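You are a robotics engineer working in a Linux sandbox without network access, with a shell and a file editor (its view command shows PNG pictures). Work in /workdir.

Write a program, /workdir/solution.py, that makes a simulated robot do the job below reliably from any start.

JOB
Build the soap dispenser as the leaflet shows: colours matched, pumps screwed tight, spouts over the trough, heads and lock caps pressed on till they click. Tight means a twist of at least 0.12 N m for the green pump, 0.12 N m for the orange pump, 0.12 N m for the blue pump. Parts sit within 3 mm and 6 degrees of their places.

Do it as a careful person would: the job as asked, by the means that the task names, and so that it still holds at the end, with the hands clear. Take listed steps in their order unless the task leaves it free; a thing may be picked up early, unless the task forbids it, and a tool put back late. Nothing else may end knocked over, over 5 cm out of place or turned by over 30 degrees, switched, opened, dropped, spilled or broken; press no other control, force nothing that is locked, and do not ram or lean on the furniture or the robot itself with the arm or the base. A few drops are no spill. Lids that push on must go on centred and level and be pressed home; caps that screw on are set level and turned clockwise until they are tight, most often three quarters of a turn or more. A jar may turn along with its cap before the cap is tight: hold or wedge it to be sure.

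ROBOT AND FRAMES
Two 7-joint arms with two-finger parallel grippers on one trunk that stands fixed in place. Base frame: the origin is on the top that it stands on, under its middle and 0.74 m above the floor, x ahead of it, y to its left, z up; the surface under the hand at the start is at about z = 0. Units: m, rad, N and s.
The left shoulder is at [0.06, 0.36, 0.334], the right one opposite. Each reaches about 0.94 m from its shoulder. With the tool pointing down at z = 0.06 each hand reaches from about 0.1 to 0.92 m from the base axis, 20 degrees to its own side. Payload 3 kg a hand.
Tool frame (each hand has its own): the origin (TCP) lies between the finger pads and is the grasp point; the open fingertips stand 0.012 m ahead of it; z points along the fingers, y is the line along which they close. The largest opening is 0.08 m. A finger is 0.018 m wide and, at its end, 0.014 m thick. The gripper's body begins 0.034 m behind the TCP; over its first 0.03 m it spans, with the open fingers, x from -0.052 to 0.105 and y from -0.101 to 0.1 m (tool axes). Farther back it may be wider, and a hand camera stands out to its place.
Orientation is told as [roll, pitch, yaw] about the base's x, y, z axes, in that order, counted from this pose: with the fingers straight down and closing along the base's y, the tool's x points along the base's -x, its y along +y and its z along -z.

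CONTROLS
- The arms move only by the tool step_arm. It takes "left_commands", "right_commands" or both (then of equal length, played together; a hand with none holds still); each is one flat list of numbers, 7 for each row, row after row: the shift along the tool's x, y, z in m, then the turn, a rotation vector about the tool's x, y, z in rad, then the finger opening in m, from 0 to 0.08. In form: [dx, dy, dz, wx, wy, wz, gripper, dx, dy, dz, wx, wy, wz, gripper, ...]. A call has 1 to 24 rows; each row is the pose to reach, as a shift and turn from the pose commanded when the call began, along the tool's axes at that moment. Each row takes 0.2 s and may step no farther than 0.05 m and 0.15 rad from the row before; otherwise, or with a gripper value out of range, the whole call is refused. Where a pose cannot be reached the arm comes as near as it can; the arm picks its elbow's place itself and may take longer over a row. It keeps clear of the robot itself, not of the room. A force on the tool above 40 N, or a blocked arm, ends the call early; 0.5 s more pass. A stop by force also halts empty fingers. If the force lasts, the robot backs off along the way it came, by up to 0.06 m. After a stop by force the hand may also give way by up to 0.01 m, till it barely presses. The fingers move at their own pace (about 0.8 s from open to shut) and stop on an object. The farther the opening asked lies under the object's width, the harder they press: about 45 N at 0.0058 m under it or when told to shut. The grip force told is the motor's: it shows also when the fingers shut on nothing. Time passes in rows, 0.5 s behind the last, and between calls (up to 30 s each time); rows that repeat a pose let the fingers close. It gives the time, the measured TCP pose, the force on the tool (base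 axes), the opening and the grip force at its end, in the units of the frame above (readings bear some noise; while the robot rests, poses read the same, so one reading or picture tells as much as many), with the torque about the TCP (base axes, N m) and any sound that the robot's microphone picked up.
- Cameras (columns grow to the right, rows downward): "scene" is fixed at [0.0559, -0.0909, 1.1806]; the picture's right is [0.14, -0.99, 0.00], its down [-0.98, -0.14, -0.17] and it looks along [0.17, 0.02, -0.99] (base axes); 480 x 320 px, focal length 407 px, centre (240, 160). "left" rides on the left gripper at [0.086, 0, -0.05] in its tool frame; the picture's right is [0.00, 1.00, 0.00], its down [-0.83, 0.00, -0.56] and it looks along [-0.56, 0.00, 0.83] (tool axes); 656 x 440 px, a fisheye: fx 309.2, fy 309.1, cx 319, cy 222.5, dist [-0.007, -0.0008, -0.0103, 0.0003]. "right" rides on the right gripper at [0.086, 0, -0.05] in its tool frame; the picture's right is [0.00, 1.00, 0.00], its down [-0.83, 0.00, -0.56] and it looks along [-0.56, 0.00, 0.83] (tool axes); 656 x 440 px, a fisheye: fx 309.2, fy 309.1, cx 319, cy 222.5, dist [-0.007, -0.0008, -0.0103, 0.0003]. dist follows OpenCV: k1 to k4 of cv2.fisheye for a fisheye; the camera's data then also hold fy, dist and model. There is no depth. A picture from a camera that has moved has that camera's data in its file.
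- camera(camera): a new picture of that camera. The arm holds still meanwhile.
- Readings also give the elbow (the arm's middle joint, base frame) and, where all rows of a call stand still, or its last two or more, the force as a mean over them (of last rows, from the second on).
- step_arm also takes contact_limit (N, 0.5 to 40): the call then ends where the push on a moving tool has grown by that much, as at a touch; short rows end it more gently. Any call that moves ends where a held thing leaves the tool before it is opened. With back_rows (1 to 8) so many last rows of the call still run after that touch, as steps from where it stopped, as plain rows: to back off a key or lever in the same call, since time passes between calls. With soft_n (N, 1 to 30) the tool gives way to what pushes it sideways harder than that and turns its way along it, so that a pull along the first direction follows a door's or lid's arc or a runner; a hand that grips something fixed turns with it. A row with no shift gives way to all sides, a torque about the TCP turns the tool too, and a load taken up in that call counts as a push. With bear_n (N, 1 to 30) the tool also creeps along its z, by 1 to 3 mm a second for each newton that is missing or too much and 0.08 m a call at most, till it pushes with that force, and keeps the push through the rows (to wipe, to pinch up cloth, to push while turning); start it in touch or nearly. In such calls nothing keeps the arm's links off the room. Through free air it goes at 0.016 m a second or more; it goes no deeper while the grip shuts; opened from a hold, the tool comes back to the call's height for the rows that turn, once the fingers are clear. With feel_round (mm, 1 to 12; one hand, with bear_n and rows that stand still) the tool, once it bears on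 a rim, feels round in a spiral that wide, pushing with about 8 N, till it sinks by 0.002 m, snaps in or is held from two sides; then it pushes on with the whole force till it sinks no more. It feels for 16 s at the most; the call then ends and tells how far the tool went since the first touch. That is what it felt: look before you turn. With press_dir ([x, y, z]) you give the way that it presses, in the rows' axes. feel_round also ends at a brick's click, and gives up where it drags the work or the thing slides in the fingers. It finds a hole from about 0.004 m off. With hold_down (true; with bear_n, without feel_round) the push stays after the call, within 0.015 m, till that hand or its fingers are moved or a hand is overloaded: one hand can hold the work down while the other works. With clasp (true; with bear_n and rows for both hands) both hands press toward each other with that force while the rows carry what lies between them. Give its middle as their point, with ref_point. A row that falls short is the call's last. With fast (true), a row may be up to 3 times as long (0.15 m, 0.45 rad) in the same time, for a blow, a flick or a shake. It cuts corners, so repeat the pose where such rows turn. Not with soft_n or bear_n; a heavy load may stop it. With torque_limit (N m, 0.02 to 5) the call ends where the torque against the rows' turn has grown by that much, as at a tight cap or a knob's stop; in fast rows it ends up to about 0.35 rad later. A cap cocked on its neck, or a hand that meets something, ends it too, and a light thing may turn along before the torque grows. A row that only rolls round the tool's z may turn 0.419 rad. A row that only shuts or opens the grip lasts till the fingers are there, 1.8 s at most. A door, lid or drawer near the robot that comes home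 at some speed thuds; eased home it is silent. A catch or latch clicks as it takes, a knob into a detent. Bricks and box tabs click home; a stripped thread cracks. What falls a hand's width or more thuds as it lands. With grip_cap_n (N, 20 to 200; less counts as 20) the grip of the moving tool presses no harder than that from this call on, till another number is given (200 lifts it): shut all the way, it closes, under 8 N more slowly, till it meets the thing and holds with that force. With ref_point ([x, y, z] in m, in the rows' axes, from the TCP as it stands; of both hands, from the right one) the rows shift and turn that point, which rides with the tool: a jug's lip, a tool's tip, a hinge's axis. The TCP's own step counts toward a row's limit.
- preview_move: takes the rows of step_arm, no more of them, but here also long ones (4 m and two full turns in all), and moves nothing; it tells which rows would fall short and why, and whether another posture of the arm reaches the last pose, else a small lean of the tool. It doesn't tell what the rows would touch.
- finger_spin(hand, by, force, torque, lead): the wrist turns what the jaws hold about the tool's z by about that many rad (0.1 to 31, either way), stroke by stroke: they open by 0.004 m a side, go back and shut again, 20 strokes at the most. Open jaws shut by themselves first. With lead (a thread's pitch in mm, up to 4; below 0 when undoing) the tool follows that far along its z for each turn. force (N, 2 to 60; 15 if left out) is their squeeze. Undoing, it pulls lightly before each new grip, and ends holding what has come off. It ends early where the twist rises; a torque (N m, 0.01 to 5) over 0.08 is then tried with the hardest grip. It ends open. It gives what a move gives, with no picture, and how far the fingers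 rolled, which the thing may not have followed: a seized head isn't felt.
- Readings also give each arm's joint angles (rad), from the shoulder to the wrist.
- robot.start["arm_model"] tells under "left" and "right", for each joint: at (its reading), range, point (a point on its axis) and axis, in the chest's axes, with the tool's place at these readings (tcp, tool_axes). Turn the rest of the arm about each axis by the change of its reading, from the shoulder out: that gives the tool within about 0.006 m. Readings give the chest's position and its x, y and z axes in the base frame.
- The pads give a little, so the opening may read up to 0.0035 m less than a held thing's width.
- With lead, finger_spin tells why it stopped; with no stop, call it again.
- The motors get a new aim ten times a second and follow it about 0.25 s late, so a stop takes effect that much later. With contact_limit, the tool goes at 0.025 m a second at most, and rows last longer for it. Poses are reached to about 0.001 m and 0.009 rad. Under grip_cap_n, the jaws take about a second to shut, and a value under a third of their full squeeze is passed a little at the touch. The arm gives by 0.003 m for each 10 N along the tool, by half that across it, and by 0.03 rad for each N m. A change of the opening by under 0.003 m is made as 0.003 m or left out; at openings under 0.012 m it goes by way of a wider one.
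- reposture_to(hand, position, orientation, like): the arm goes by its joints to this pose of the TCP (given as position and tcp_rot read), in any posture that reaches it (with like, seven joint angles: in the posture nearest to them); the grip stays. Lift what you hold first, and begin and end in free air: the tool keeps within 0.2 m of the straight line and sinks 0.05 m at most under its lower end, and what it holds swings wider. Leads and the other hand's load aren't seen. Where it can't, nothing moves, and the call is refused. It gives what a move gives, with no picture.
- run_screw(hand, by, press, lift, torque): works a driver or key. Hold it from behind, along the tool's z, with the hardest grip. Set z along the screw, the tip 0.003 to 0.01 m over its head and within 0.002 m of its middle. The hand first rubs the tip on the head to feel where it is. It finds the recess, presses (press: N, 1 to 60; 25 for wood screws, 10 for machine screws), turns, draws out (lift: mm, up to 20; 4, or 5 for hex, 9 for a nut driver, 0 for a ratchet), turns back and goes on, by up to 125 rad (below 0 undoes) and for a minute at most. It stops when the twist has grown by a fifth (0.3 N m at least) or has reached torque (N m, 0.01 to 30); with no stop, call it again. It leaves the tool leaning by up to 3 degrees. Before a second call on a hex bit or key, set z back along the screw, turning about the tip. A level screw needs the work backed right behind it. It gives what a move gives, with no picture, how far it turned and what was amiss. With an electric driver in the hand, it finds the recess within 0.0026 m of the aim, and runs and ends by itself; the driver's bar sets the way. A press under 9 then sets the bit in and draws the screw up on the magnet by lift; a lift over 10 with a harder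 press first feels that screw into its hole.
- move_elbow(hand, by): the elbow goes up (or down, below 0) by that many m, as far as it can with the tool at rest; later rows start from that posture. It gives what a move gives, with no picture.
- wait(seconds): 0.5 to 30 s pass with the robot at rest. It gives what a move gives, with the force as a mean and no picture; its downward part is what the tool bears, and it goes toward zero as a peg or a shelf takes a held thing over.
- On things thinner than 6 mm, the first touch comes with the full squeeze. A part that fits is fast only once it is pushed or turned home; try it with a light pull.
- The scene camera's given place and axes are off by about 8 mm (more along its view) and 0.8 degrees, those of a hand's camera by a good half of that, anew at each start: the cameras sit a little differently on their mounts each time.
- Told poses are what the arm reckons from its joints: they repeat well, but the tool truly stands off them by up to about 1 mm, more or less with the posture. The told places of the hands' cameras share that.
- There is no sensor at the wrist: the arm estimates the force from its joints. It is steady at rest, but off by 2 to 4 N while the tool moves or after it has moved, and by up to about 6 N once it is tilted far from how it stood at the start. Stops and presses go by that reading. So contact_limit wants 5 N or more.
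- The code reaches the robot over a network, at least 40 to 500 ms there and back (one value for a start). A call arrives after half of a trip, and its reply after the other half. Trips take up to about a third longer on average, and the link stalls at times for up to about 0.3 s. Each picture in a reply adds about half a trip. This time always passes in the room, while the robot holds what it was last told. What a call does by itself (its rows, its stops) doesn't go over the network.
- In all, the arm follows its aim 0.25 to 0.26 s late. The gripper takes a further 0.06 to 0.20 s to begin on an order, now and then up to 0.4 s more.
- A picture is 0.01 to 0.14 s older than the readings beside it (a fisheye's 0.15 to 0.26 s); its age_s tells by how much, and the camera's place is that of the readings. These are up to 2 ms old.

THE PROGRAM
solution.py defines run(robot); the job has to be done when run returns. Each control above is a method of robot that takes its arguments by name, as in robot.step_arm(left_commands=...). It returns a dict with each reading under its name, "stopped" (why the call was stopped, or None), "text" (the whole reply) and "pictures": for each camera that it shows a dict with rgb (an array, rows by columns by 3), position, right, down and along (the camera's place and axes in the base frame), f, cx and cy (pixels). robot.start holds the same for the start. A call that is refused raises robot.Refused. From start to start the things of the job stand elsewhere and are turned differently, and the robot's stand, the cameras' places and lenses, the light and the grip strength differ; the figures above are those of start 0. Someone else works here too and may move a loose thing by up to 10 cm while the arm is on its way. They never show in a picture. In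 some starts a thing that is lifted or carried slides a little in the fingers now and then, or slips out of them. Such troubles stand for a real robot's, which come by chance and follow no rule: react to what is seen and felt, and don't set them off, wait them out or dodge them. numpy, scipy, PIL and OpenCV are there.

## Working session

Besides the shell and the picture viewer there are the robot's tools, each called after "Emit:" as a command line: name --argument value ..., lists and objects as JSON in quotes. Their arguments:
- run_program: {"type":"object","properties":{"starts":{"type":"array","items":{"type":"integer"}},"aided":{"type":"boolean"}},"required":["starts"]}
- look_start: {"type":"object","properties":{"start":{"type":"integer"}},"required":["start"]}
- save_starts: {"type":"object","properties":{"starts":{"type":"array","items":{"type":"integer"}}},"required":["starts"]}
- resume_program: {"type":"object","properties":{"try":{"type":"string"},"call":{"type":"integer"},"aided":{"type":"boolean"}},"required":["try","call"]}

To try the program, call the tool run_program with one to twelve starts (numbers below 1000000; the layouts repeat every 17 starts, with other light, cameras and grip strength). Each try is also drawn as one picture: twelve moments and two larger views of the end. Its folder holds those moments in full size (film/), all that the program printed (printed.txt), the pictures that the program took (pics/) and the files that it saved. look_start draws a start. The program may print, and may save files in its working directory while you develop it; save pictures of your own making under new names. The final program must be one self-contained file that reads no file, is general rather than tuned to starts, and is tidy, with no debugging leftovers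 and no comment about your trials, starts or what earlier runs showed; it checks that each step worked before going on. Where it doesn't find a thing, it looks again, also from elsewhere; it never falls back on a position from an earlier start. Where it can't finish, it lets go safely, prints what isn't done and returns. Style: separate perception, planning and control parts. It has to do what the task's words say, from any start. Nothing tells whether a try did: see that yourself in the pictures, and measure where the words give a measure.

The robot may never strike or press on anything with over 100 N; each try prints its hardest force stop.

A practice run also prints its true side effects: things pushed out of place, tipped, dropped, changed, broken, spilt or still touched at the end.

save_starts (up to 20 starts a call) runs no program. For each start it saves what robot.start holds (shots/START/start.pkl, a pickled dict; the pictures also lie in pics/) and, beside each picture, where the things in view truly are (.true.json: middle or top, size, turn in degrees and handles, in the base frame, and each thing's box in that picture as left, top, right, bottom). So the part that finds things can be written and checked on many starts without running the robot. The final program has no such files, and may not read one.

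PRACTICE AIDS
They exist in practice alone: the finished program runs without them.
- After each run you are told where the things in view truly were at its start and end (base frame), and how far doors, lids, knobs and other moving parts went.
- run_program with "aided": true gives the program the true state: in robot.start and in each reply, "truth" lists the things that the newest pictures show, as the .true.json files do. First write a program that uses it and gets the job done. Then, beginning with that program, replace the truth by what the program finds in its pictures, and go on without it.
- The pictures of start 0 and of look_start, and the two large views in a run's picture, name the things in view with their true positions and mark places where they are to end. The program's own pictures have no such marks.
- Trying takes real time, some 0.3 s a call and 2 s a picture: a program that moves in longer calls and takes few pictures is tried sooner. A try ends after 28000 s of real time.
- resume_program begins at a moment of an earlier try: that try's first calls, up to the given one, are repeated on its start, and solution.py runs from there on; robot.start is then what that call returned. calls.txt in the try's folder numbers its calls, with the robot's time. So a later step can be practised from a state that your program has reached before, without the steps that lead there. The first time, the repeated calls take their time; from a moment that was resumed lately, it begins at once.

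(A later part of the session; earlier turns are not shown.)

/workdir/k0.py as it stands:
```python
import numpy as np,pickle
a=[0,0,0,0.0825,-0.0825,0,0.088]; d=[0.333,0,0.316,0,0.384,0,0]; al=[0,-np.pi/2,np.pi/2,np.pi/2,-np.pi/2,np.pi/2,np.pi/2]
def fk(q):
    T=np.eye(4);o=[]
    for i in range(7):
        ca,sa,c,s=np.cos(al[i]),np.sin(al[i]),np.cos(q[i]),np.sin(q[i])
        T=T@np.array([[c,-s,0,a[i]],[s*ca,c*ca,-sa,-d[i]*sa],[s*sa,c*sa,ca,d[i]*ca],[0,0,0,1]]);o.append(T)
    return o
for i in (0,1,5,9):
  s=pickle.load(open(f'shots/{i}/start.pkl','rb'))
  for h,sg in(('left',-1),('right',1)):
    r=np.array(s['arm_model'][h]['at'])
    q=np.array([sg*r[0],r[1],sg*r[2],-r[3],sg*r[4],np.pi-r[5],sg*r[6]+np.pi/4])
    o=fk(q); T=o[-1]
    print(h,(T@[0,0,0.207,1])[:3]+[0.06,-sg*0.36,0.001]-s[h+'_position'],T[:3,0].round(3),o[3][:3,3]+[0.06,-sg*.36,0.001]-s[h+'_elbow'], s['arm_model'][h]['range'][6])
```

View /workdir/pics/a.png

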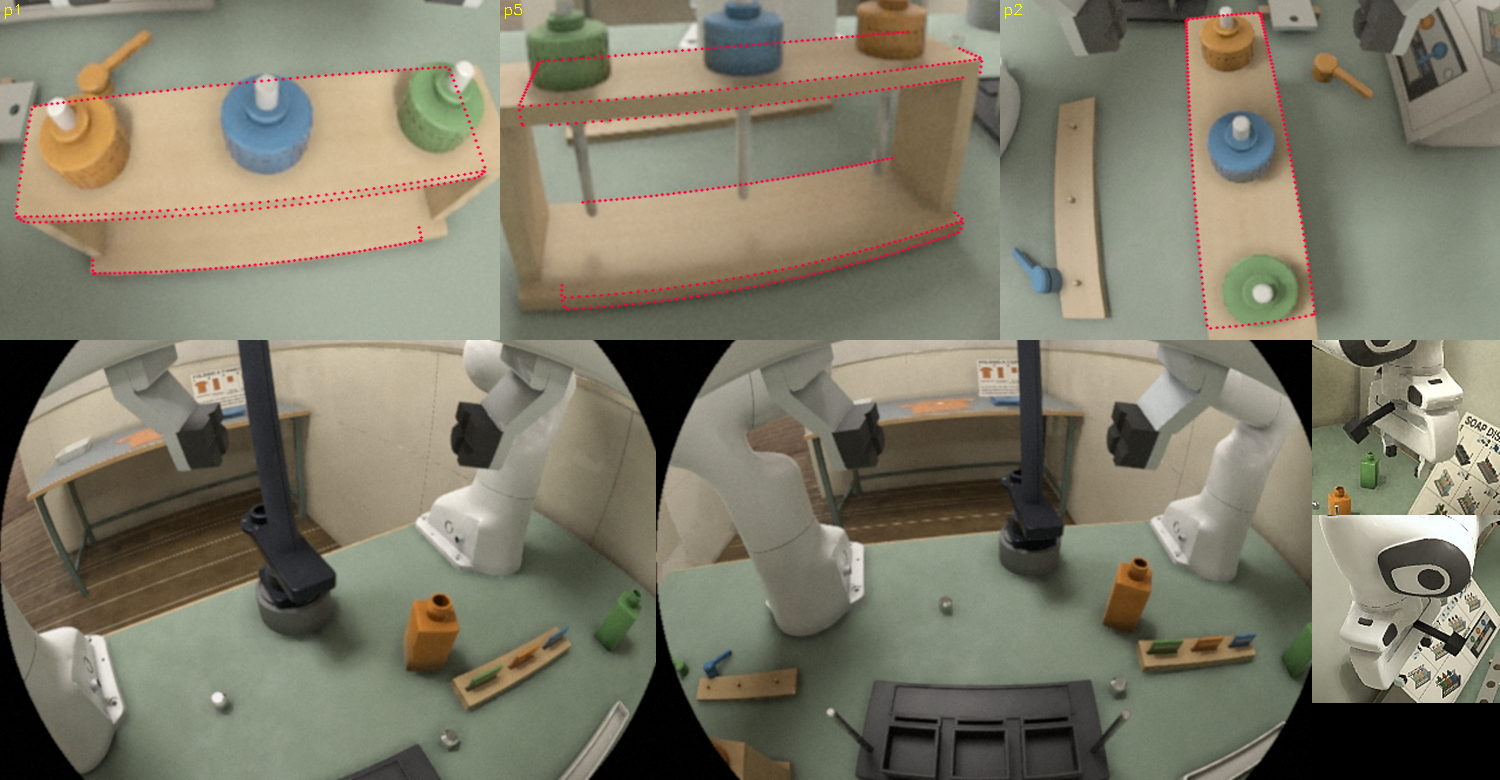

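```bash
cd /workdir; ls; ls dev src runs; cat src/a_geom.py; cat src/b_shape.py
```

```text
dev
dimfit.py
f1.py
f2.py
k0.py
m1.py
mo9.pkl
mont.py
ortho.py
pics
runs
shots
solution.py
src
start0
tr.py
tri.py
dev:
base.py
e1.py
e2.py
e3.py
e4.py
e5.py
e6.py

runs:
002_start1
003_start0
004_start0
005_start0
006_start1
006_start8
007_start0
007_start10
007_start11
007_start12
007_start13
007_start2
007_start3
007_start4
007_start5
007_start6
007_start7
007_start9
008_start14
008_start15
008_start16
009_start0

src:
a_geom.py
b_shape.py
"""Builds the three-bottle soap dispenser of the leaflet with two arms and their hand cameras.

Parts of the program: geometry, shapes of the kit, perception, planning, control, and the job itself.
All lengths are in metres, all poses are 4 x 4 matrices in the base frame unless said otherwise.
"""
import itertools
import math

import cv2
import numpy as np
from scipy import ndimage
from scipy.spatial.transform import Rotation

HANDS = ("left", "right")
COLOURS = ("green", "orange", "blue")
MM = 0.001


# ======================================================================================
# Geometry
# ======================================================================================

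def pose(shift=(0, 0, 0), turn=(0, 0, 0)):
    """Pose from a shift and a rotation vector."""
    matrix = np.eye(4)
    matrix[:3, :3] = cv2.Rodrigues(np.array(turn, float))[0]
    matrix[:3, 3] = shift
    return matrix


def planar(x=0.0, y=0.0, z=0.0, yaw=0.0):
    return pose((x, y, z), (0, 0, yaw))


def inverse(matrix):
    result = np.eye(4)
    result[:3, :3] = matrix[:3, :3].T
    result[:3, 3] = -matrix[:3, :3].T @ matrix[:3, 3]
    return result


def apply(matrix, points):
    return np.asarray(points) @ matrix[:3, :3].T + matrix[:3, 3]


def shifted(matrix, shift):
    result = matrix.copy()
    result[:3, 3] += shift
    return result


def raised(matrix, height):
    return shifted(matrix, (0, 0, height))


def turn_of(matrix):
    return Rotation.from_matrix(matrix[:3, :3]).as_rotvec()


def yaw_of(matrix):
    return math.atan2(matrix[1, 0], matrix[0, 0])


def tilt_of(matrix):
    return math.acos(min(1.0, matrix[2, 2]))


def wrap(angle, period=2 * math.pi):
    return (angle + period / 2) % period - period / 2


def distance(a, b):
    return float(np.linalg.norm(a[:3, 3] - b[:3, 3]))


def angle_between(a, b):
    return math.acos(max(-1.0, min(1.0, (np.sum(a[:3, :3] * b[:3, :3]) - 1) / 2)))


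def blend(a, b, share):
    """Pose that lies the given share of the straight way from a to b."""
    result = a @ pose(turn=share * turn_of(inverse(a) @ b))
    result[:3, 3] = a[:3, 3] + share * (b[:3, 3] - a[:3, 3])
    return result


def unit(vectors):
    return vectors / (np.linalg.norm(vectors, axis=-1, keepdims=True) + 1e-12)


TOOL_DOWN = pose(turn=(0, math.pi, 0))


class Shape:
    """A rigid thing made of boxes and upright cylinders, with the edges that show in a picture."""

    def __init__(self, spacing=0.003):
        self.spacing = spacing
        self.boxes = []        # (centre, half size, material)
        self.cylinders = []    # (x, y, radius, low, high, material)
        self.holes = []        # (x, y, radius, low): bores that run upward from low
        self.points = np.zeros((0, 3))
        self.tangents = np.zeros((0, 3))

    def line(self, a, b):
        a, b = np.array(a, float), np.array(b, float)
        count = max(1, round(np.linalg.norm(b - a) / self.spacing))
        share = (np.arange(count)[:, None] + 0.5) / count
        self._add(a + share * (b - a), np.tile(unit(b - a), (count, 1)))

    def circle(self, x, y, z, radius):
        count = max(12, round(2 * math.pi * radius / self.spacing))
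        angles = np.arange(count) * 2 * math.pi / count
        cos, sin, zero = np.cos(angles), np.sin(angles), np.zeros(count)
        self._add(np.c_[x + radius * cos, y + radius * sin, zero + z], np.c_[-sin, cos, zero])

    def rectangle(self, x, y, z, length, width):
        corners = [(x + i * length / 2, y + j * width / 2, z) for i, j in ((1, 1), (-1, 1), (-1, -1), (1, -1))]
        for a, b in zip(corners, corners[1:] + corners[:1]):
            self.line(a, b)
        return corners

    def _add(self, points, tangents):
        self.points = np.vstack([self.points, points])
        self.tangents = np.vstack([self.tangents, tangents])

    def solid(self, x, y, low, high, length, width, material):
        self.boxes.append((np.array([x, y, (low + high) / 2]), np.array([length, width, high - low]) / 2, material))

    def box(self, x, y, low, high, length, width, material):
        self.solid(x, y, low, high, length, width, material)
        for a, b in zip(self.rectangle(x, y, low, length, width), self.rectangle(x, y, high, length, width)):
            self.line(a, b)

    def frame(self, x, y, low, high, length, width, wall, material):
        """Four walls round an opening of the given length and width."""
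        for side in (-1, 1):
            self.solid(x + side * (length + wall) / 2, y, low, high, wall, width + 2 * wall, material)
            self.solid(x, y + side * (width + wall) / 2, low, high, length, wall, material)
        self.rectangle(x, y, high, length, width)
        self.rectangle(x, y, high, length + 2 * wall, width + 2 * wall)

    def cylinder(self, x, y, low, high, radius, material, rims=(True, True)):
        self.cylinders.append((x, y, radius, low, high, material))
        for z, shown in zip((low, high), rims):
            if shown:
                self.circle(x, y, z, radius)

    def edges(self, eye):
        """Edge points and their tangents as seen from eye, the flanks of the cylinders included."""
        points, tangents = [self.points], [self.tangents]
        for x, y, radius, low, high, _ in self.cylinders:
            away = math.hypot(eye[0] - x, eye[1] - y)
            if away > 1.3 * radius:
                count = max(1, round((high - low) / self.spacing))
                heights = low + (np.arange(count) + 0.5) * (high - low) / count
                for side in (-1, 1):
                    angle = math.atan2(eye[1] - y, eye[0] - x) + side * math.acos(radius / away)
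                    foot = (x + radius * math.cos(angle), y + radius * math.sin(angle))
                    points.append(np.c_[np.tile(foot, (count, 1)), heights])
                    tangents.append(np.tile((0.0, 0.0, 1.0), (count, 1)))
        return np.vstack(points), np.vstack(tangents)

    def cast(self, eye, rays):
        """Depth, upward share of the normal and material of the first surface that each ray meets."""
        rays = np.where(np.abs(rays) < 1e-9, 1e-9, rays)
        depth = np.full(len(rays), np.inf)
        upward = np.zeros(len(rays))
        material = np.full(len(rays), -1)

        def take(near, far, on_top, stuff):
            hit = (near < far) & (near > 0) & (near < depth)
            depth[hit], upward[hit], material[hit] = near[hit], on_top[hit], stuff

        def within_circle(x, y, radius):
            dx, dy = eye[0] - x, eye[1] - y
            a = rays[:, 0] ** 2 + rays[:, 1] ** 2
            b = dx * rays[:, 0] + dy * rays[:, 1]
            square = b * b - a * (dx * dx + dy * dy - radius * radius)
            root = np.sqrt(np.maximum(square, 0))
            return np.where(square > 0, (-b - root) / a, np.inf), np.where(square > 0, (-b + root) / a, -np.inf)

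        bores = [(*within_circle(x, y, radius), (low - eye[2]) / rays[:, 2]) for x, y, radius, low in self.holes]

        def take_bored(near, far, on_top, stuff):
            for enter, leave, floor in bores:
                leave = np.minimum(leave, np.where(floor > 0, floor, np.inf))
                inside = (enter < near) & (near < leave)
                near, on_top = np.where(inside, leave, near), on_top & ~inside
            take(near, far, on_top, stuff)

        for centre, half, stuff in self.boxes:
            a, b = (centre - half - eye) / rays, (centre + half - eye) / rays
            enter = np.minimum(a, b)
            near = enter.max(1)
            take_bored(near, np.maximum(a, b).min(1), enter[:, 2] >= near, stuff)
        for x, y, radius, low, high, stuff in self.cylinders:
            enter, leave = within_circle(x, y, radius)
            a, b = (low - eye[2]) / rays[:, 2], (high - eye[2]) / rays[:, 2]
            top = np.minimum(a, b)
            take_bored(np.maximum(enter, top), np.minimum(leave, np.maximum(a, b)), top >= enter, stuff)
        return depth, upward, material
```

```bash
cd /workdir; cat dev/base.py; cat dev/e6.py; cat dev/k0.py; cat dev/dimfit.py
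```

```text
import numpy as np, cv2, pickle, time
from scipy.spatial.transform import Rotation as Rot
R0=np.diag([-1.,1.,-1.])
def rpy2R(r): return Rot.from_euler('xyz',r).as_matrix()@R0
def R2rpy(R): return Rot.from_matrix(R@R0).as_euler('xyz')
class Ctl:
    def __init__(s,robot):
        s.r=robot; s.last=robot.start; s.cmd={}; s.g={}
        for h in('left','right'):
            s.sync(h); s.g[h]=min(0.08,s.last[h+'_gripper_width'])
        s.n=0
    def pose(s,h): return np.array(s.last[h+'_position']),rpy2R(s.last[h+'_tcp_rot'])
    def sync(s,h): s.cmd[h]=s.pose(h)
    def upd(s,rep):
        s.last={**s.last,**rep}; return rep
    def go(s,h,p,R=None,g=None,step=0.04,turn=0.14,**kw):
        p=np.array(p,float)
        if g is not None: s.g[h]=g
        while True:
            p0,Ra=s.cmd[h]
            Rb=Ra if R is None else R
            d=Ra.T@(p-p0); w=Rot.from_matrix(Ra.T@Rb).as_rotvec()
            n=max(1,int(np.ceil(max(np.linalg.norm(d)/step,np.linalg.norm(w)/turn))))
            m=min(n,24); rows=[]
            for i in range(1,m+1): rows+=[*(d*i/n),*(w*i/n),s.g[h]]
            rep=s.upd(s.r.step_arm(**{h+'_commands':[float(x) for x in rows]},**kw))
            if rep['stopped'] or 'out of reach' in rep['text']:
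                print('stopped',str(rep['stopped'])[:70],[l for l in rep['text'].split('\n') if 'reach' in l]); s.sync(h); return rep
            s.cmd[h]=(p0+Ra@d*m/n,Ra@Rot.from_rotvec(w*m/n).as_matrix())
            if m==n: return rep
    def pic(s,h,name=None):
        time.sleep(0.8); rep=s.r.camera(camera=h); s.upd(rep); s.keys=list(rep); p=rep['pictures'][h]
        if name:
            pickle.dump({'pic':p,'pose':s.pose(h) if h!='scene' else None,'truth':rep.get('truth')},open(name+'.pkl','wb'))
        return p
CAM=np.array([0.086,0,-0.05]); ALONG=np.array([-0.5627,0,0.8267])
def look(c,h,tgt,dist,yaw=0,pitch=0,name=None,roll=0,via=None):
    R=Rot.from_euler('z',yaw).as_matrix()@rpy2R([roll,pitch,0])
    p=np.array(tgt)-R@(ALONG*dist+CAM)
    if via: 
        q=c.cmd[h][0].copy(); q[2]=max(q[2],via); c.go(h,q)
        q=p.copy(); q[2]=max(q[2],via); c.go(h,q,R)
    rep=c.go(h,p,R)
    return c.pic(h,name)
def run(robot):
    c=Ctl(robot)
    h='left'
    c.go(h,[0.42,0.25,0.3])
    P=np.array([0.44,0.36,0])
    for pitch,roll,yaw in((0,0,0),(0.5,0,0),(0.8,0,0),(1.0,0,0),(1.2,0,0),(-0.35,0,0),(-0.5,0,0),(-0.8,0,0),(0,0.4,0),(0,-0.4,0),(0,0.7,0),(-0.5,0.45,0),(-0.7,0.3,0)):
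        R=rpy2R([roll,pitch,yaw]); Q=P+[0.1*(pitch<0),-0.05*(roll!=0),0]
        c.go(h,Q+[0,0,0.11],R,0.0)
        r=c.go(h,Q+[0,0,0.0],R,step=0.005,contact_limit=6)
        print('>>',pitch,roll,r['left_position'],r['left_contact_force'],r['left_tcp_rot'])
        c.go(h,Q+[0,0,0.11])cat: dev/k0.py: No such file or directory
cat: dev/dimfit.py: No such file or directory
```

```bash
cd /workdir; cat k0.py; cat dimfit.py; cat f1.py; cat f2.py; cat ortho.py; cat mont.py; cat tr.py
```

```text
import numpy as np,pickle
a=[0,0,0,0.0825,-0.0825,0,0.088]; d=[0.333,0,0.316,0,0.384,0,0]; al=[0,-np.pi/2,np.pi/2,np.pi/2,-np.pi/2,np.pi/2,np.pi/2]
def fk(q):
    T=np.eye(4);o=[]
    for i in range(7):
        ca,sa,c,s=np.cos(al[i]),np.sin(al[i]),np.cos(q[i]),np.sin(q[i])
        T=T@np.array([[c,-s,0,a[i]],[s*ca,c*ca,-sa,-d[i]*sa],[s*sa,c*sa,ca,d[i]*ca],[0,0,0,1]]);o.append(T)
    return o
for i in (0,1,5,9):
  s=pickle.load(open(f'shots/{i}/start.pkl','rb'))
  for h,sg in(('left',-1),('right',1)):
    r=np.array(s['arm_model'][h]['at'])
    q=np.array([sg*r[0],r[1],sg*r[2],-r[3],sg*r[4],np.pi-r[5],sg*r[6]+np.pi/4])
    o=fk(q); T=o[-1]
    print(h,(T@[0,0,0.207,1])[:3]+[0.06,-sg*0.36,0.001]-s[h+'_position'],T[:3,0].round(3),o[3][:3,3]+[0.06,-sg*.36,0.001]-s[h+'_elbow'], s['arm_model'][h]['range'][6])
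# dev tool: fit pose, mount error and dimensions with plain gradient edges
import pickle,numpy as np,cv2
exec(open('src/a_geom.py').read()); exec(open('src/b_shape.py').read())
np.set_printoptions(precision=4,suppress=True,linewidth=170)
class V:
    def __init__(s,run,n,hand):
        d=pickle.load(open(f'{run}/{n}.pkl','rb')); p=d['pic']; s.p=p; s.name=n; s.hand=hand; s.truth=d.get('truth')
        T=np.eye(4); T[:3,:3]=Rotation.from_matrix(np.c_[p['right'],p['down'],p['along']]).as_matrix(); T[:3,3]=p['position']; s.told=T
        s.tool=np.eye(4); s.tool[:3,3],s.tool[:3,:3]=d['pose']
        s.img=cv2.GaussianBlur(np.sqrt(p['rgb'].astype(np.float32)+4)*16,(0,0),0.6)
    def cam(s,m): return s.told@pose(m[:3],m[3:6])
    def proj(s,C):
        p=s.p; r=np.hypot(C[:,0],C[:,1])+1e-12; th=np.arctan2(r,C[:,2]); k=p['dist']; t2=th*th
        td=th*(1+t2*(k[0]+t2*(k[1]+t2*(k[2]+t2*k[3]))))
        return np.c_[p['f']*td*C[:,0]/r+p['cx'],p['fy']*td*C[:,1]/r+p['cy']]
FING=Shape()
for sg in(-1,1):
    FING.solid(0,sg*0.047,-0.012,0.016,0.026,0.024,0); FING.solid(0,sg*0.058,-0.04,-0.006,0.03,0.036,0)
FING.solid(0,0,-0.08,-0.031,0.05,0.22,0)
def measure(v,shape,T,m,R,polar=True):
    cam=v.cam(m); A=inverse(cam)@T; eye=inverse(A)[:3,3]
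    P,Tn=shape.edges(eye); ray=P-eye; dist=np.linalg.norm(ray,axis=1); ray/=dist[:,None]
    side=unit(np.cross(ray,Tn)); e=1.0/309
    da,ua,ma=shape.cast(eye,ray+side*e); db,ub,mb=shape.cast(eye,ray-side*e)
    vis=(np.minimum(da,db)>dist-0.004)&(np.minimum(np.abs(da-dist),np.abs(db-dist))<0.006)
    with np.errstate(invalid='ignore'): vis&=(ua!=ub)|(np.abs(da-db)>0.004)|(ma!=mb)
    B=inverse(v.tool)@T; vis&=np.isinf(FING.cast(apply(B,eye),ray@B[:3,:3].T)[0])
    uv=v.proj(apply(A,P)); tt=unit(v.proj(apply(A,P+Tn*1e-4))-uv); n=np.c_[-tt[:,1],tt[:,0]]
    n*=np.sign(np.sum((v.proj(apply(A,P+side*1e-4))-uv)*n,1))[:,None]
    vis&=(np.hypot(uv[:,0]-319,uv[:,1]-222)<315)&(uv[:,1]>4)&(uv[:,1]<435)&(np.linalg.norm(np.cross(ray,Tn),axis=1)>0.25)
    s=np.arange(-R-1,R+1.01,0.5); prof=0
    for o in(-1.5,0,1.5):
        q=uv[:,None]+s[None,:,None]*n[:,None]+o*tt[:,None]
        prof=prof+cv2.remap(v.img,q[...,0].astype('f'),q[...,1].astype('f'),1)/3
    g=prof[:,2:]-prof[:,:-2]; s=s[1:-1]; mag=np.linalg.norm(g,axis=2)
    sil=np.isinf(da)|np.isinf(db)
    if polar:
        want=np.where(sil,0,np.where(ua!=ub,ua-ub,np.sign(db-da)*ua))
        mag=np.where((want!=0)[:,None],np.maximum(0,g.sum(2)*want[:,None])/1.73,mag)
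    pk=(mag[:,1:-1]>=mag[:,2:])&(mag[:,1:-1]>mag[:,:-2]); sc=pk*np.minimum(mag[:,1:-1],15+0.2*mag[:,1:-1])*np.exp(-0.5*(s[1:-1]/(0.7*R))**2)
    k=sc.argmax(1)+1; i=np.arange(len(k)); a,b,c=mag[i,k-1],mag[i,k],mag[i,k+1]
    off=s[k]+0.25*(a-c)/np.minimum(a-2*b+c,-1e-6); ok=vis&(sc.max(1)>0)&(b>2.0)
    return dict(v=v,ok=ok,vis=vis,eye=eye,n=n[ok],tg=(uv+off[:,None]*n)[ok],w=np.minimum(b[ok]/8,1),uv=uv)
def fit(make,dims,free,T,views,mounts,dof,cal,Rs,polar=True,prior=3e-3):
    dims=dict(dims); base=make(dims)
    def mk(d):
        sh=make(d); return sh
    for R in Rs:
        sh=make(dims); ms=[measure(v,sh,T,mounts[v.hand],R,polar) for v in views]
        hs=sorted({v.hand for v in views}) if cal else []
        def res(sh,T,mo): return np.concatenate([np.sum((m['v'].proj(apply(inverse(m['v'].cam(mo[m['v'].hand]))@T,sh.edges(m['eye'])[0][m['ok']]))-m['tg'])*m['n'],1) for m in ms])
        r=res(sh,T,mounts); J=[]; h=1e-6
        for k in dof: d=np.zeros(6); d[k]=h; J.append((res(sh,T@pose(d[:3],d[3:]),mounts)-r)/h)
        for hd in hs:
            for k in range(6): mo={a:b.copy() for a,b in mounts.items()}; mo[hd][k]+=h; J.append((res(sh,T,mo)-r)/h)
        for k in free:
            for hh in (h,-h):
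                try: J.append((res(make({**dims,k:dims[k]+hh*1000}),T,mounts)-r)/hh); break
                except IndexError: pass
        J=np.array(J).T; w0=np.concatenate([m['w'] for m in ms]); x=np.zeros(J.shape[1])
        for _ in range(8):
            w=w0/(1+((r+J@x)/(0.2*R+0.1))**2); H=J.T@(J*w[:,None])+np.eye(len(x))/prior**2*0.2; x=-np.linalg.solve(H,J.T@(w*r))
        d=np.zeros(6); d[list(dof)]=x[:len(dof)]; T=T@pose(d[:3],d[3:]); i=len(dof)
        for hd in hs: mounts[hd]=mounts[hd]+x[i:i+6]; i+=6
        for k in free: dims[k]+=x[i]*1000; i+=1
    print('n',len(r),'med',np.median(np.abs(r+J@x)).round(3),'pos',T[:3,3],'yaw',round(np.degrees(yaw_of(T)),2),'tilt',round(np.degrees(tilt_of(T)),2),{k:round(float(dims[k]),2) for k in free})
    return T,dims,ms
def overlay(ms,size=(640,440),cols=3,name='pics/a.png',pad=12,dots=True):
    ims=[]
    for m in ms:
        uv=m['uv'][m['vis']]
        if not len(uv): continue
        lo,hi=uv.min(0)-pad,uv.max(0)+pad; sc=min(size[0]/(hi-lo)[0],size[1]/(hi-lo)[1]); c=(lo+hi)/2
        M=np.array([[-sc,0,size[0]/2+sc*c[0]],[0,-sc,size[1]/2+sc*c[1]]])
        im=cv2.warpAffine(m['v'].p['rgb'],M,size,flags=cv2.INTER_CUBIC); im=(255*(im/255.)**0.65).astype(np.uint8)
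        if dots:
          for q in uv@M[:,:2].T+M[:,2]: cv2.circle(im,(int(q[0]*16),int(q[1]*16)),14,(255,0,60),-1,cv2.LINE_AA,4)
        cv2.putText(im,m['v'].name,(3,14),0,0.5,(255,255,0)); ims.append(im)
    while len(ims)%cols: ims.append(ims[0]*0)
    cv2.imwrite(name,np.vstack([np.hstack(ims[i:i+cols]) for i in range(0,len(ims),cols)])[...,::-1])
def stand(d):
    d={k:v*MM for k,v in d.items()}; s=Shape(0.004); b=d['base']
    s.box(0,0,0,b,d['L'],d['W'],0)
    for x in(-d['pitch'],0,d['pitch']):
        s.frame(x,d['py'],b,d['ph'],d['pi'],d['pi'],d['pw'],0)
        s.frame(x,d['sy'],b,d['sh'],d['sl'],d['si'],d['sw'],0)
    s.frame(0,d['ty'],b,d['th'],d['tl'],d['ti'],d['tw'],0)
    for x in(-d['px'],d['px']): s.cylinder(x,d['py'],b,d['top'],d['pr'],1,(False,True))
    return s
SD=dict(base=6,L=252.3,W=121,pitch=70,py=30,ph=25,pi=48.5,pw=3,sy=-8.5,sh=16,sl=46.5,si=5.5,sw=3,ty=-36,th=10,tl=192,ti=34,tw=3,px=114,top=107,pr=3.5)
from dimfit import *
vs=[V('runs/009_start0',f's{i}','right') for i in range(13)]
mo={'right':np.array([ 0.0022,  0.001 ,  0.0014, -0.0089,  0.0003,  0.0083])}
T=planar(0.287,-0.115,0,np.radians(-98))
SD.update(base=8,pitch=66,ph=30,py=26.5,sh=20,th=14,pi=47.3,sy=-9.5,sl=45,si=4.6,ty=-36.7,px=113,W=120.5)
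T,d,ms=fit(stand,SD,[],T,vs,mo,(0,1,5),True,[5,4,3,3,2,2]); print(mo)
T,d,ms=fit(stand,d,[k for k in SD if k not in('pitch',)],T,vs,mo,(0,1,5),True,[2,2,1.5,1.5,1.5,1.5]); print(mo)
for v in vs: fit(stand,d,[],T,[v],mo,range(6),False,[2,2,1.5])
T,d,ms=fit(stand,d,[k for k in SD if k not in('pitch',)],T,vs[12:],mo,range(6),False,[1.5,1.5,1.5],prior=3e-4); print(mo)
pickle.dump(mo,open('mo9.pkl','wb'))
from dimfit import *
import warnings; warnings.simplefilter('ignore')
mo=pickle.load(open('mo9.pkl','rb')); R='runs/009_start0'
def mm(f): return lambda d:f({k:v*MM for k,v in d.items()})
def W(n,k): return [V(R,f'{n}{i}','right') for i in k]
Rs=[5,4,3,3,2,2,2,1.5,1.5]; out=[]
@mm
def bottle(d):
    s=Shape(0.0020713); s.box(0,0,0,d['sh'],d['w'],d['w'],0); s.cylinder(0,0,d['sh'],d['top'],d['nr'],0); s.circle(0,0,d['top'],d['br']); s.holes.append((0,0,d['br'],0.01)); return s
D=dict(sh=82,w=46,top=102,nr=11,br=9)
T,d,ms=fit(bottle,D,list(D),planar(0.157,0.097,0,np.radians(57)),W('b',range(4)),mo,(0,1,5),False,Rs,False); out+=[ms[1],ms[3]]
@mm
def pump(d):
    s=Shape(0.0020713); s.cylinder(0,0,d['z0'],d['z1'],d['r'],0); s.cylinder(0,0,d['z1'],d['z2'],d['r2'],0); s.cylinder(0,0,d['z2'],d['z3'],d['r3'],1); s.cylinder(0,0,0.024,0.07,d['r4'],1); return s
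D=dict(z0=92,z1=110,r=16,z2=115,r2=6.5,z3=127,r3=3.7,r4=2.2)
T,d,ms=fit(pump,D,list(D),planar(0.369,-0.431,0,0),W('p',range(6)),mo,(0,1),False,Rs,False); out+=[ms[3],ms[5]]
@mm
def head(d):
    s=Shape(0.0020713); s.cylinder(0,0,0,d['z1'],d['r'],0); s.cylinder(0,0,d['z1'],d['z2'],d['r2'],0); s.box(0,-(d['l']+0.009)/2,d['s0'],d['s1'],d['w'],d['l']-0.009,0); return s
D=dict(z1=14,r=10,z2=20,r2=11.5,l=52,s0=13,s1=19,w=8)
T,d,ms=fit(head,D,list(D),planar(0.466,-0.326,0,np.radians(48))@planar(0,0.0205),W('h',range(3)),mo,(0,1,5),False,Rs,False); out+=[ms[0],ms[1]]
@mm
def cap(d):
    s=Shape(0.0020713); s.cylinder(0,0,0,d['z1'],d['r'],0); s.cylinder(0,0,d['z1'],d['z2'],d['r2'],1,(False,True)); return s
D=dict(z1=15,r=9.5,z2=19,r2=6.5)
T,d,ms=fit(cap,D,list(D),planar(0.261,0.046,0,0),W('c',range(3)),mo,(0,1),False,Rs[2:],False); out+=[ms[2]]
@mm
def holder(d):
    s=Shape(0.0020713); s.box(0,0,0,d['h'],d['L'],d['W'],0)
    for x in(-.07,0,.07): s.box(x,0,d['h'],d['top'],d['l'],d['t'],1)
    return s
D=dict(h=15,L=198,W=36,top=38,l=44,t=4)
T,d,ms=fit(holder,D,list(D),planar(0.251,0.191,0,np.radians(-103)),W('n',range(4)),mo,(0,1,5),False,[8,6]+Rs,False); out+=[ms[0],ms[3]]
@mm
def trough(d):
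    s=Shape(0.0030713); s.frame(0,0,0,d['h'],d['L'],d['W'],d['w'],0); s.solid(0,0,0,0.002,d['L'],d['W'],0); s.rectangle(0,0,0,d['L']+2*d['w'],d['W']+2*d['w']); return s
D=dict(h=17,L=186,W=28,w=2)
T,d,ms=fit(trough,D,list(D),planar(0.419,0.169,0,np.radians(-95)),W('t',range(4)),mo,(0,1,5),False,Rs,False); out+=[ms[0],ms[1]]
@mm
def bar(d):
    s=Shape(0.0020713); s.box(0,0,0.012,d['top'],d['L'],d['W'],0)
    for x,r in((-d['p'],d['r']),(0,d['r']),(d['p'],d['r']),(-d['q'],d['r2']),(d['q'],d['r2'])): s.holes.append((x,0,r,0)); s.circle(x,0,d['top'],r)
    return s
D=dict(top=18,L=248,W=46,p=66,r=12.5,q=113,r2=4.8)
T,d,ms=fit(bar,D,list(D),planar(0.42,-0.141,0,np.radians(-87)),W('r',range(3)),mo,(0,1,5),False,Rs,False); out+=[ms[1]]
overlay(out,(480,360),4)
import cv2,pickle,numpy as np,glob,sys
def proj(p,P):
    d=P-p['position']; x=d@p['right']; y=d@p['down']; z=d@p['along']
    r=np.hypot(x,y)+1e-12; th=np.arctan2(r,z); k=p['dist']; t2=th*th
    td=th*(1+t2*(k[0]+t2*(k[1]+t2*(k[2]+t2*k[3]))))
    return p['f']*td*x/r+p['cx'],p['fy']*td*y/r+p['cy'],th
def rundir(i): return glob.glob(f'runs/00[678]_start{i}')[0]
def ortho(i,res=0.0028):
    xs=np.arange(0.85,-0.15,-res); ys=np.arange(0.95,-0.85,-res)
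    X,Y=np.meshgrid(xs,ys,indexing='ij'); P=np.stack([X,Y,0*X+0.01],-1)
    best=np.full(X.shape,9.); out=np.zeros(X.shape+(3,),np.uint8)
    for n in('left0','right0','left2'):
        p=pickle.load(open(f'{rundir(i)}/{n}.pkl','rb'))['pic']
        u,v,th=proj(p,P); im=cv2.remap(p['rgb'],u.astype('f'),v.astype('f'),1)
        c=np.abs(Y-p['position'][1])+(0.08 if n=='left2' else 0)+9*((v<0)|(v>439)|(th>1.03))
        m=c<best; out[m]=im[m]; best[m]=c[m]
    for y in np.arange(-0.8,0.9,0.2): cv2.putText(out,f'{y:.1f}',(int((0.95-y)/res),out.shape[0]-3),0,0.35,(255,255,0))
    for x in np.arange(0,0.9,0.2): cv2.putText(out,f'{x:.1f}',(0,int((0.85-x)/res)),0,0.35,(255,255,0))
    cv2.putText(out,str(i),(25,22),0,0.8,(255,0,0),2)
    return out
if __name__=='__main__':
    ims=[ortho(int(i)) for i in sys.argv[1:]]
    while len(ims)%3: ims.append(ims[0]*0)
    W=np.vstack([np.hstack(ims[i:i+3]) for i in range(0,len(ims),3)])
    cv2.imwrite('pics/a.png',W[...,::-1]);print(W.shape)
import cv2,pickle,numpy as np,sys
# usage: mont.py run cols scale crop names...
run=sys.argv[1]; cols=int(sys.argv[2]); sc=float(sys.argv[3]); crop=sys.argv[4]
ims=[]
for n in sys.argv[5:]:
    im=pickle.load(open(f'{run}/{n}.pkl','rb'))['pic']['rgb'][::-1,::-1]
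    if crop!='-':
        w,h=map(int,crop.split('x')); cy,cx=217,336; im=im[max(0,cy-h//2):cy+h//2,cx-w//2:cx+w//2]
    im=cv2.resize(np.ascontiguousarray(im),None,fx=sc,fy=sc,interpolation=cv2.INTER_CUBIC)
    im=(255*(im/255.)**0.7).astype(np.uint8)
    cv2.putText(im,n,(5,20),0,0.6,(255,255,0),1)
    ims.append(im)
while len(ims)%cols: ims.append(ims[0]*0)
W=np.vstack([np.hstack(ims[i:i+cols]) for i in range(0,len(ims),cols)])
cv2.imwrite('pics/a.png',W[...,::-1]); print(W.shape)
import json,glob,pickle,numpy as np
def truth(i):
    d={}
    for f in glob.glob(f'shots/{i}/pics/*.true.json'):
        for t in json.load(open(f))['things']:
            k=t['name']
            if k=='lock cap': k+=str(t['centre'][:2])
            d[k]=t
    return d
if __name__=='__main__':
  for i in range(17):
    d=truth(i)
    s=pickle.load(open(f'shots/{i}/start.pkl','rb'))
    print(i,'L',s['left_position'],'R',s['right_position'],'cam',s['pictures']['scene']['position'].round(2))
    def sh(k): 
        return k.replace('square bottle','B').replace('name plate','N').replace('pump head','H').replace('pump','P').replace('green ','g').replace('orange ','o').replace('blue ','b').replace('dispenser ','').replace('drip ','').replace('lock ','')[:6].split('[')[0]
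    print('   ',' '.join(f"{sh(k)}({int(t['centre'][0]*100)},{int(t['centre'][1]*100)},{int(t['yaw'])}{'' if not t['tilt'] else ' T%d'%t['tilt']})" for k,t in sorted(d.items(),key=lambda kv:sh(kv[0])[::-1]) if sh(k) not in('gN','bN','gP','oP')))
```

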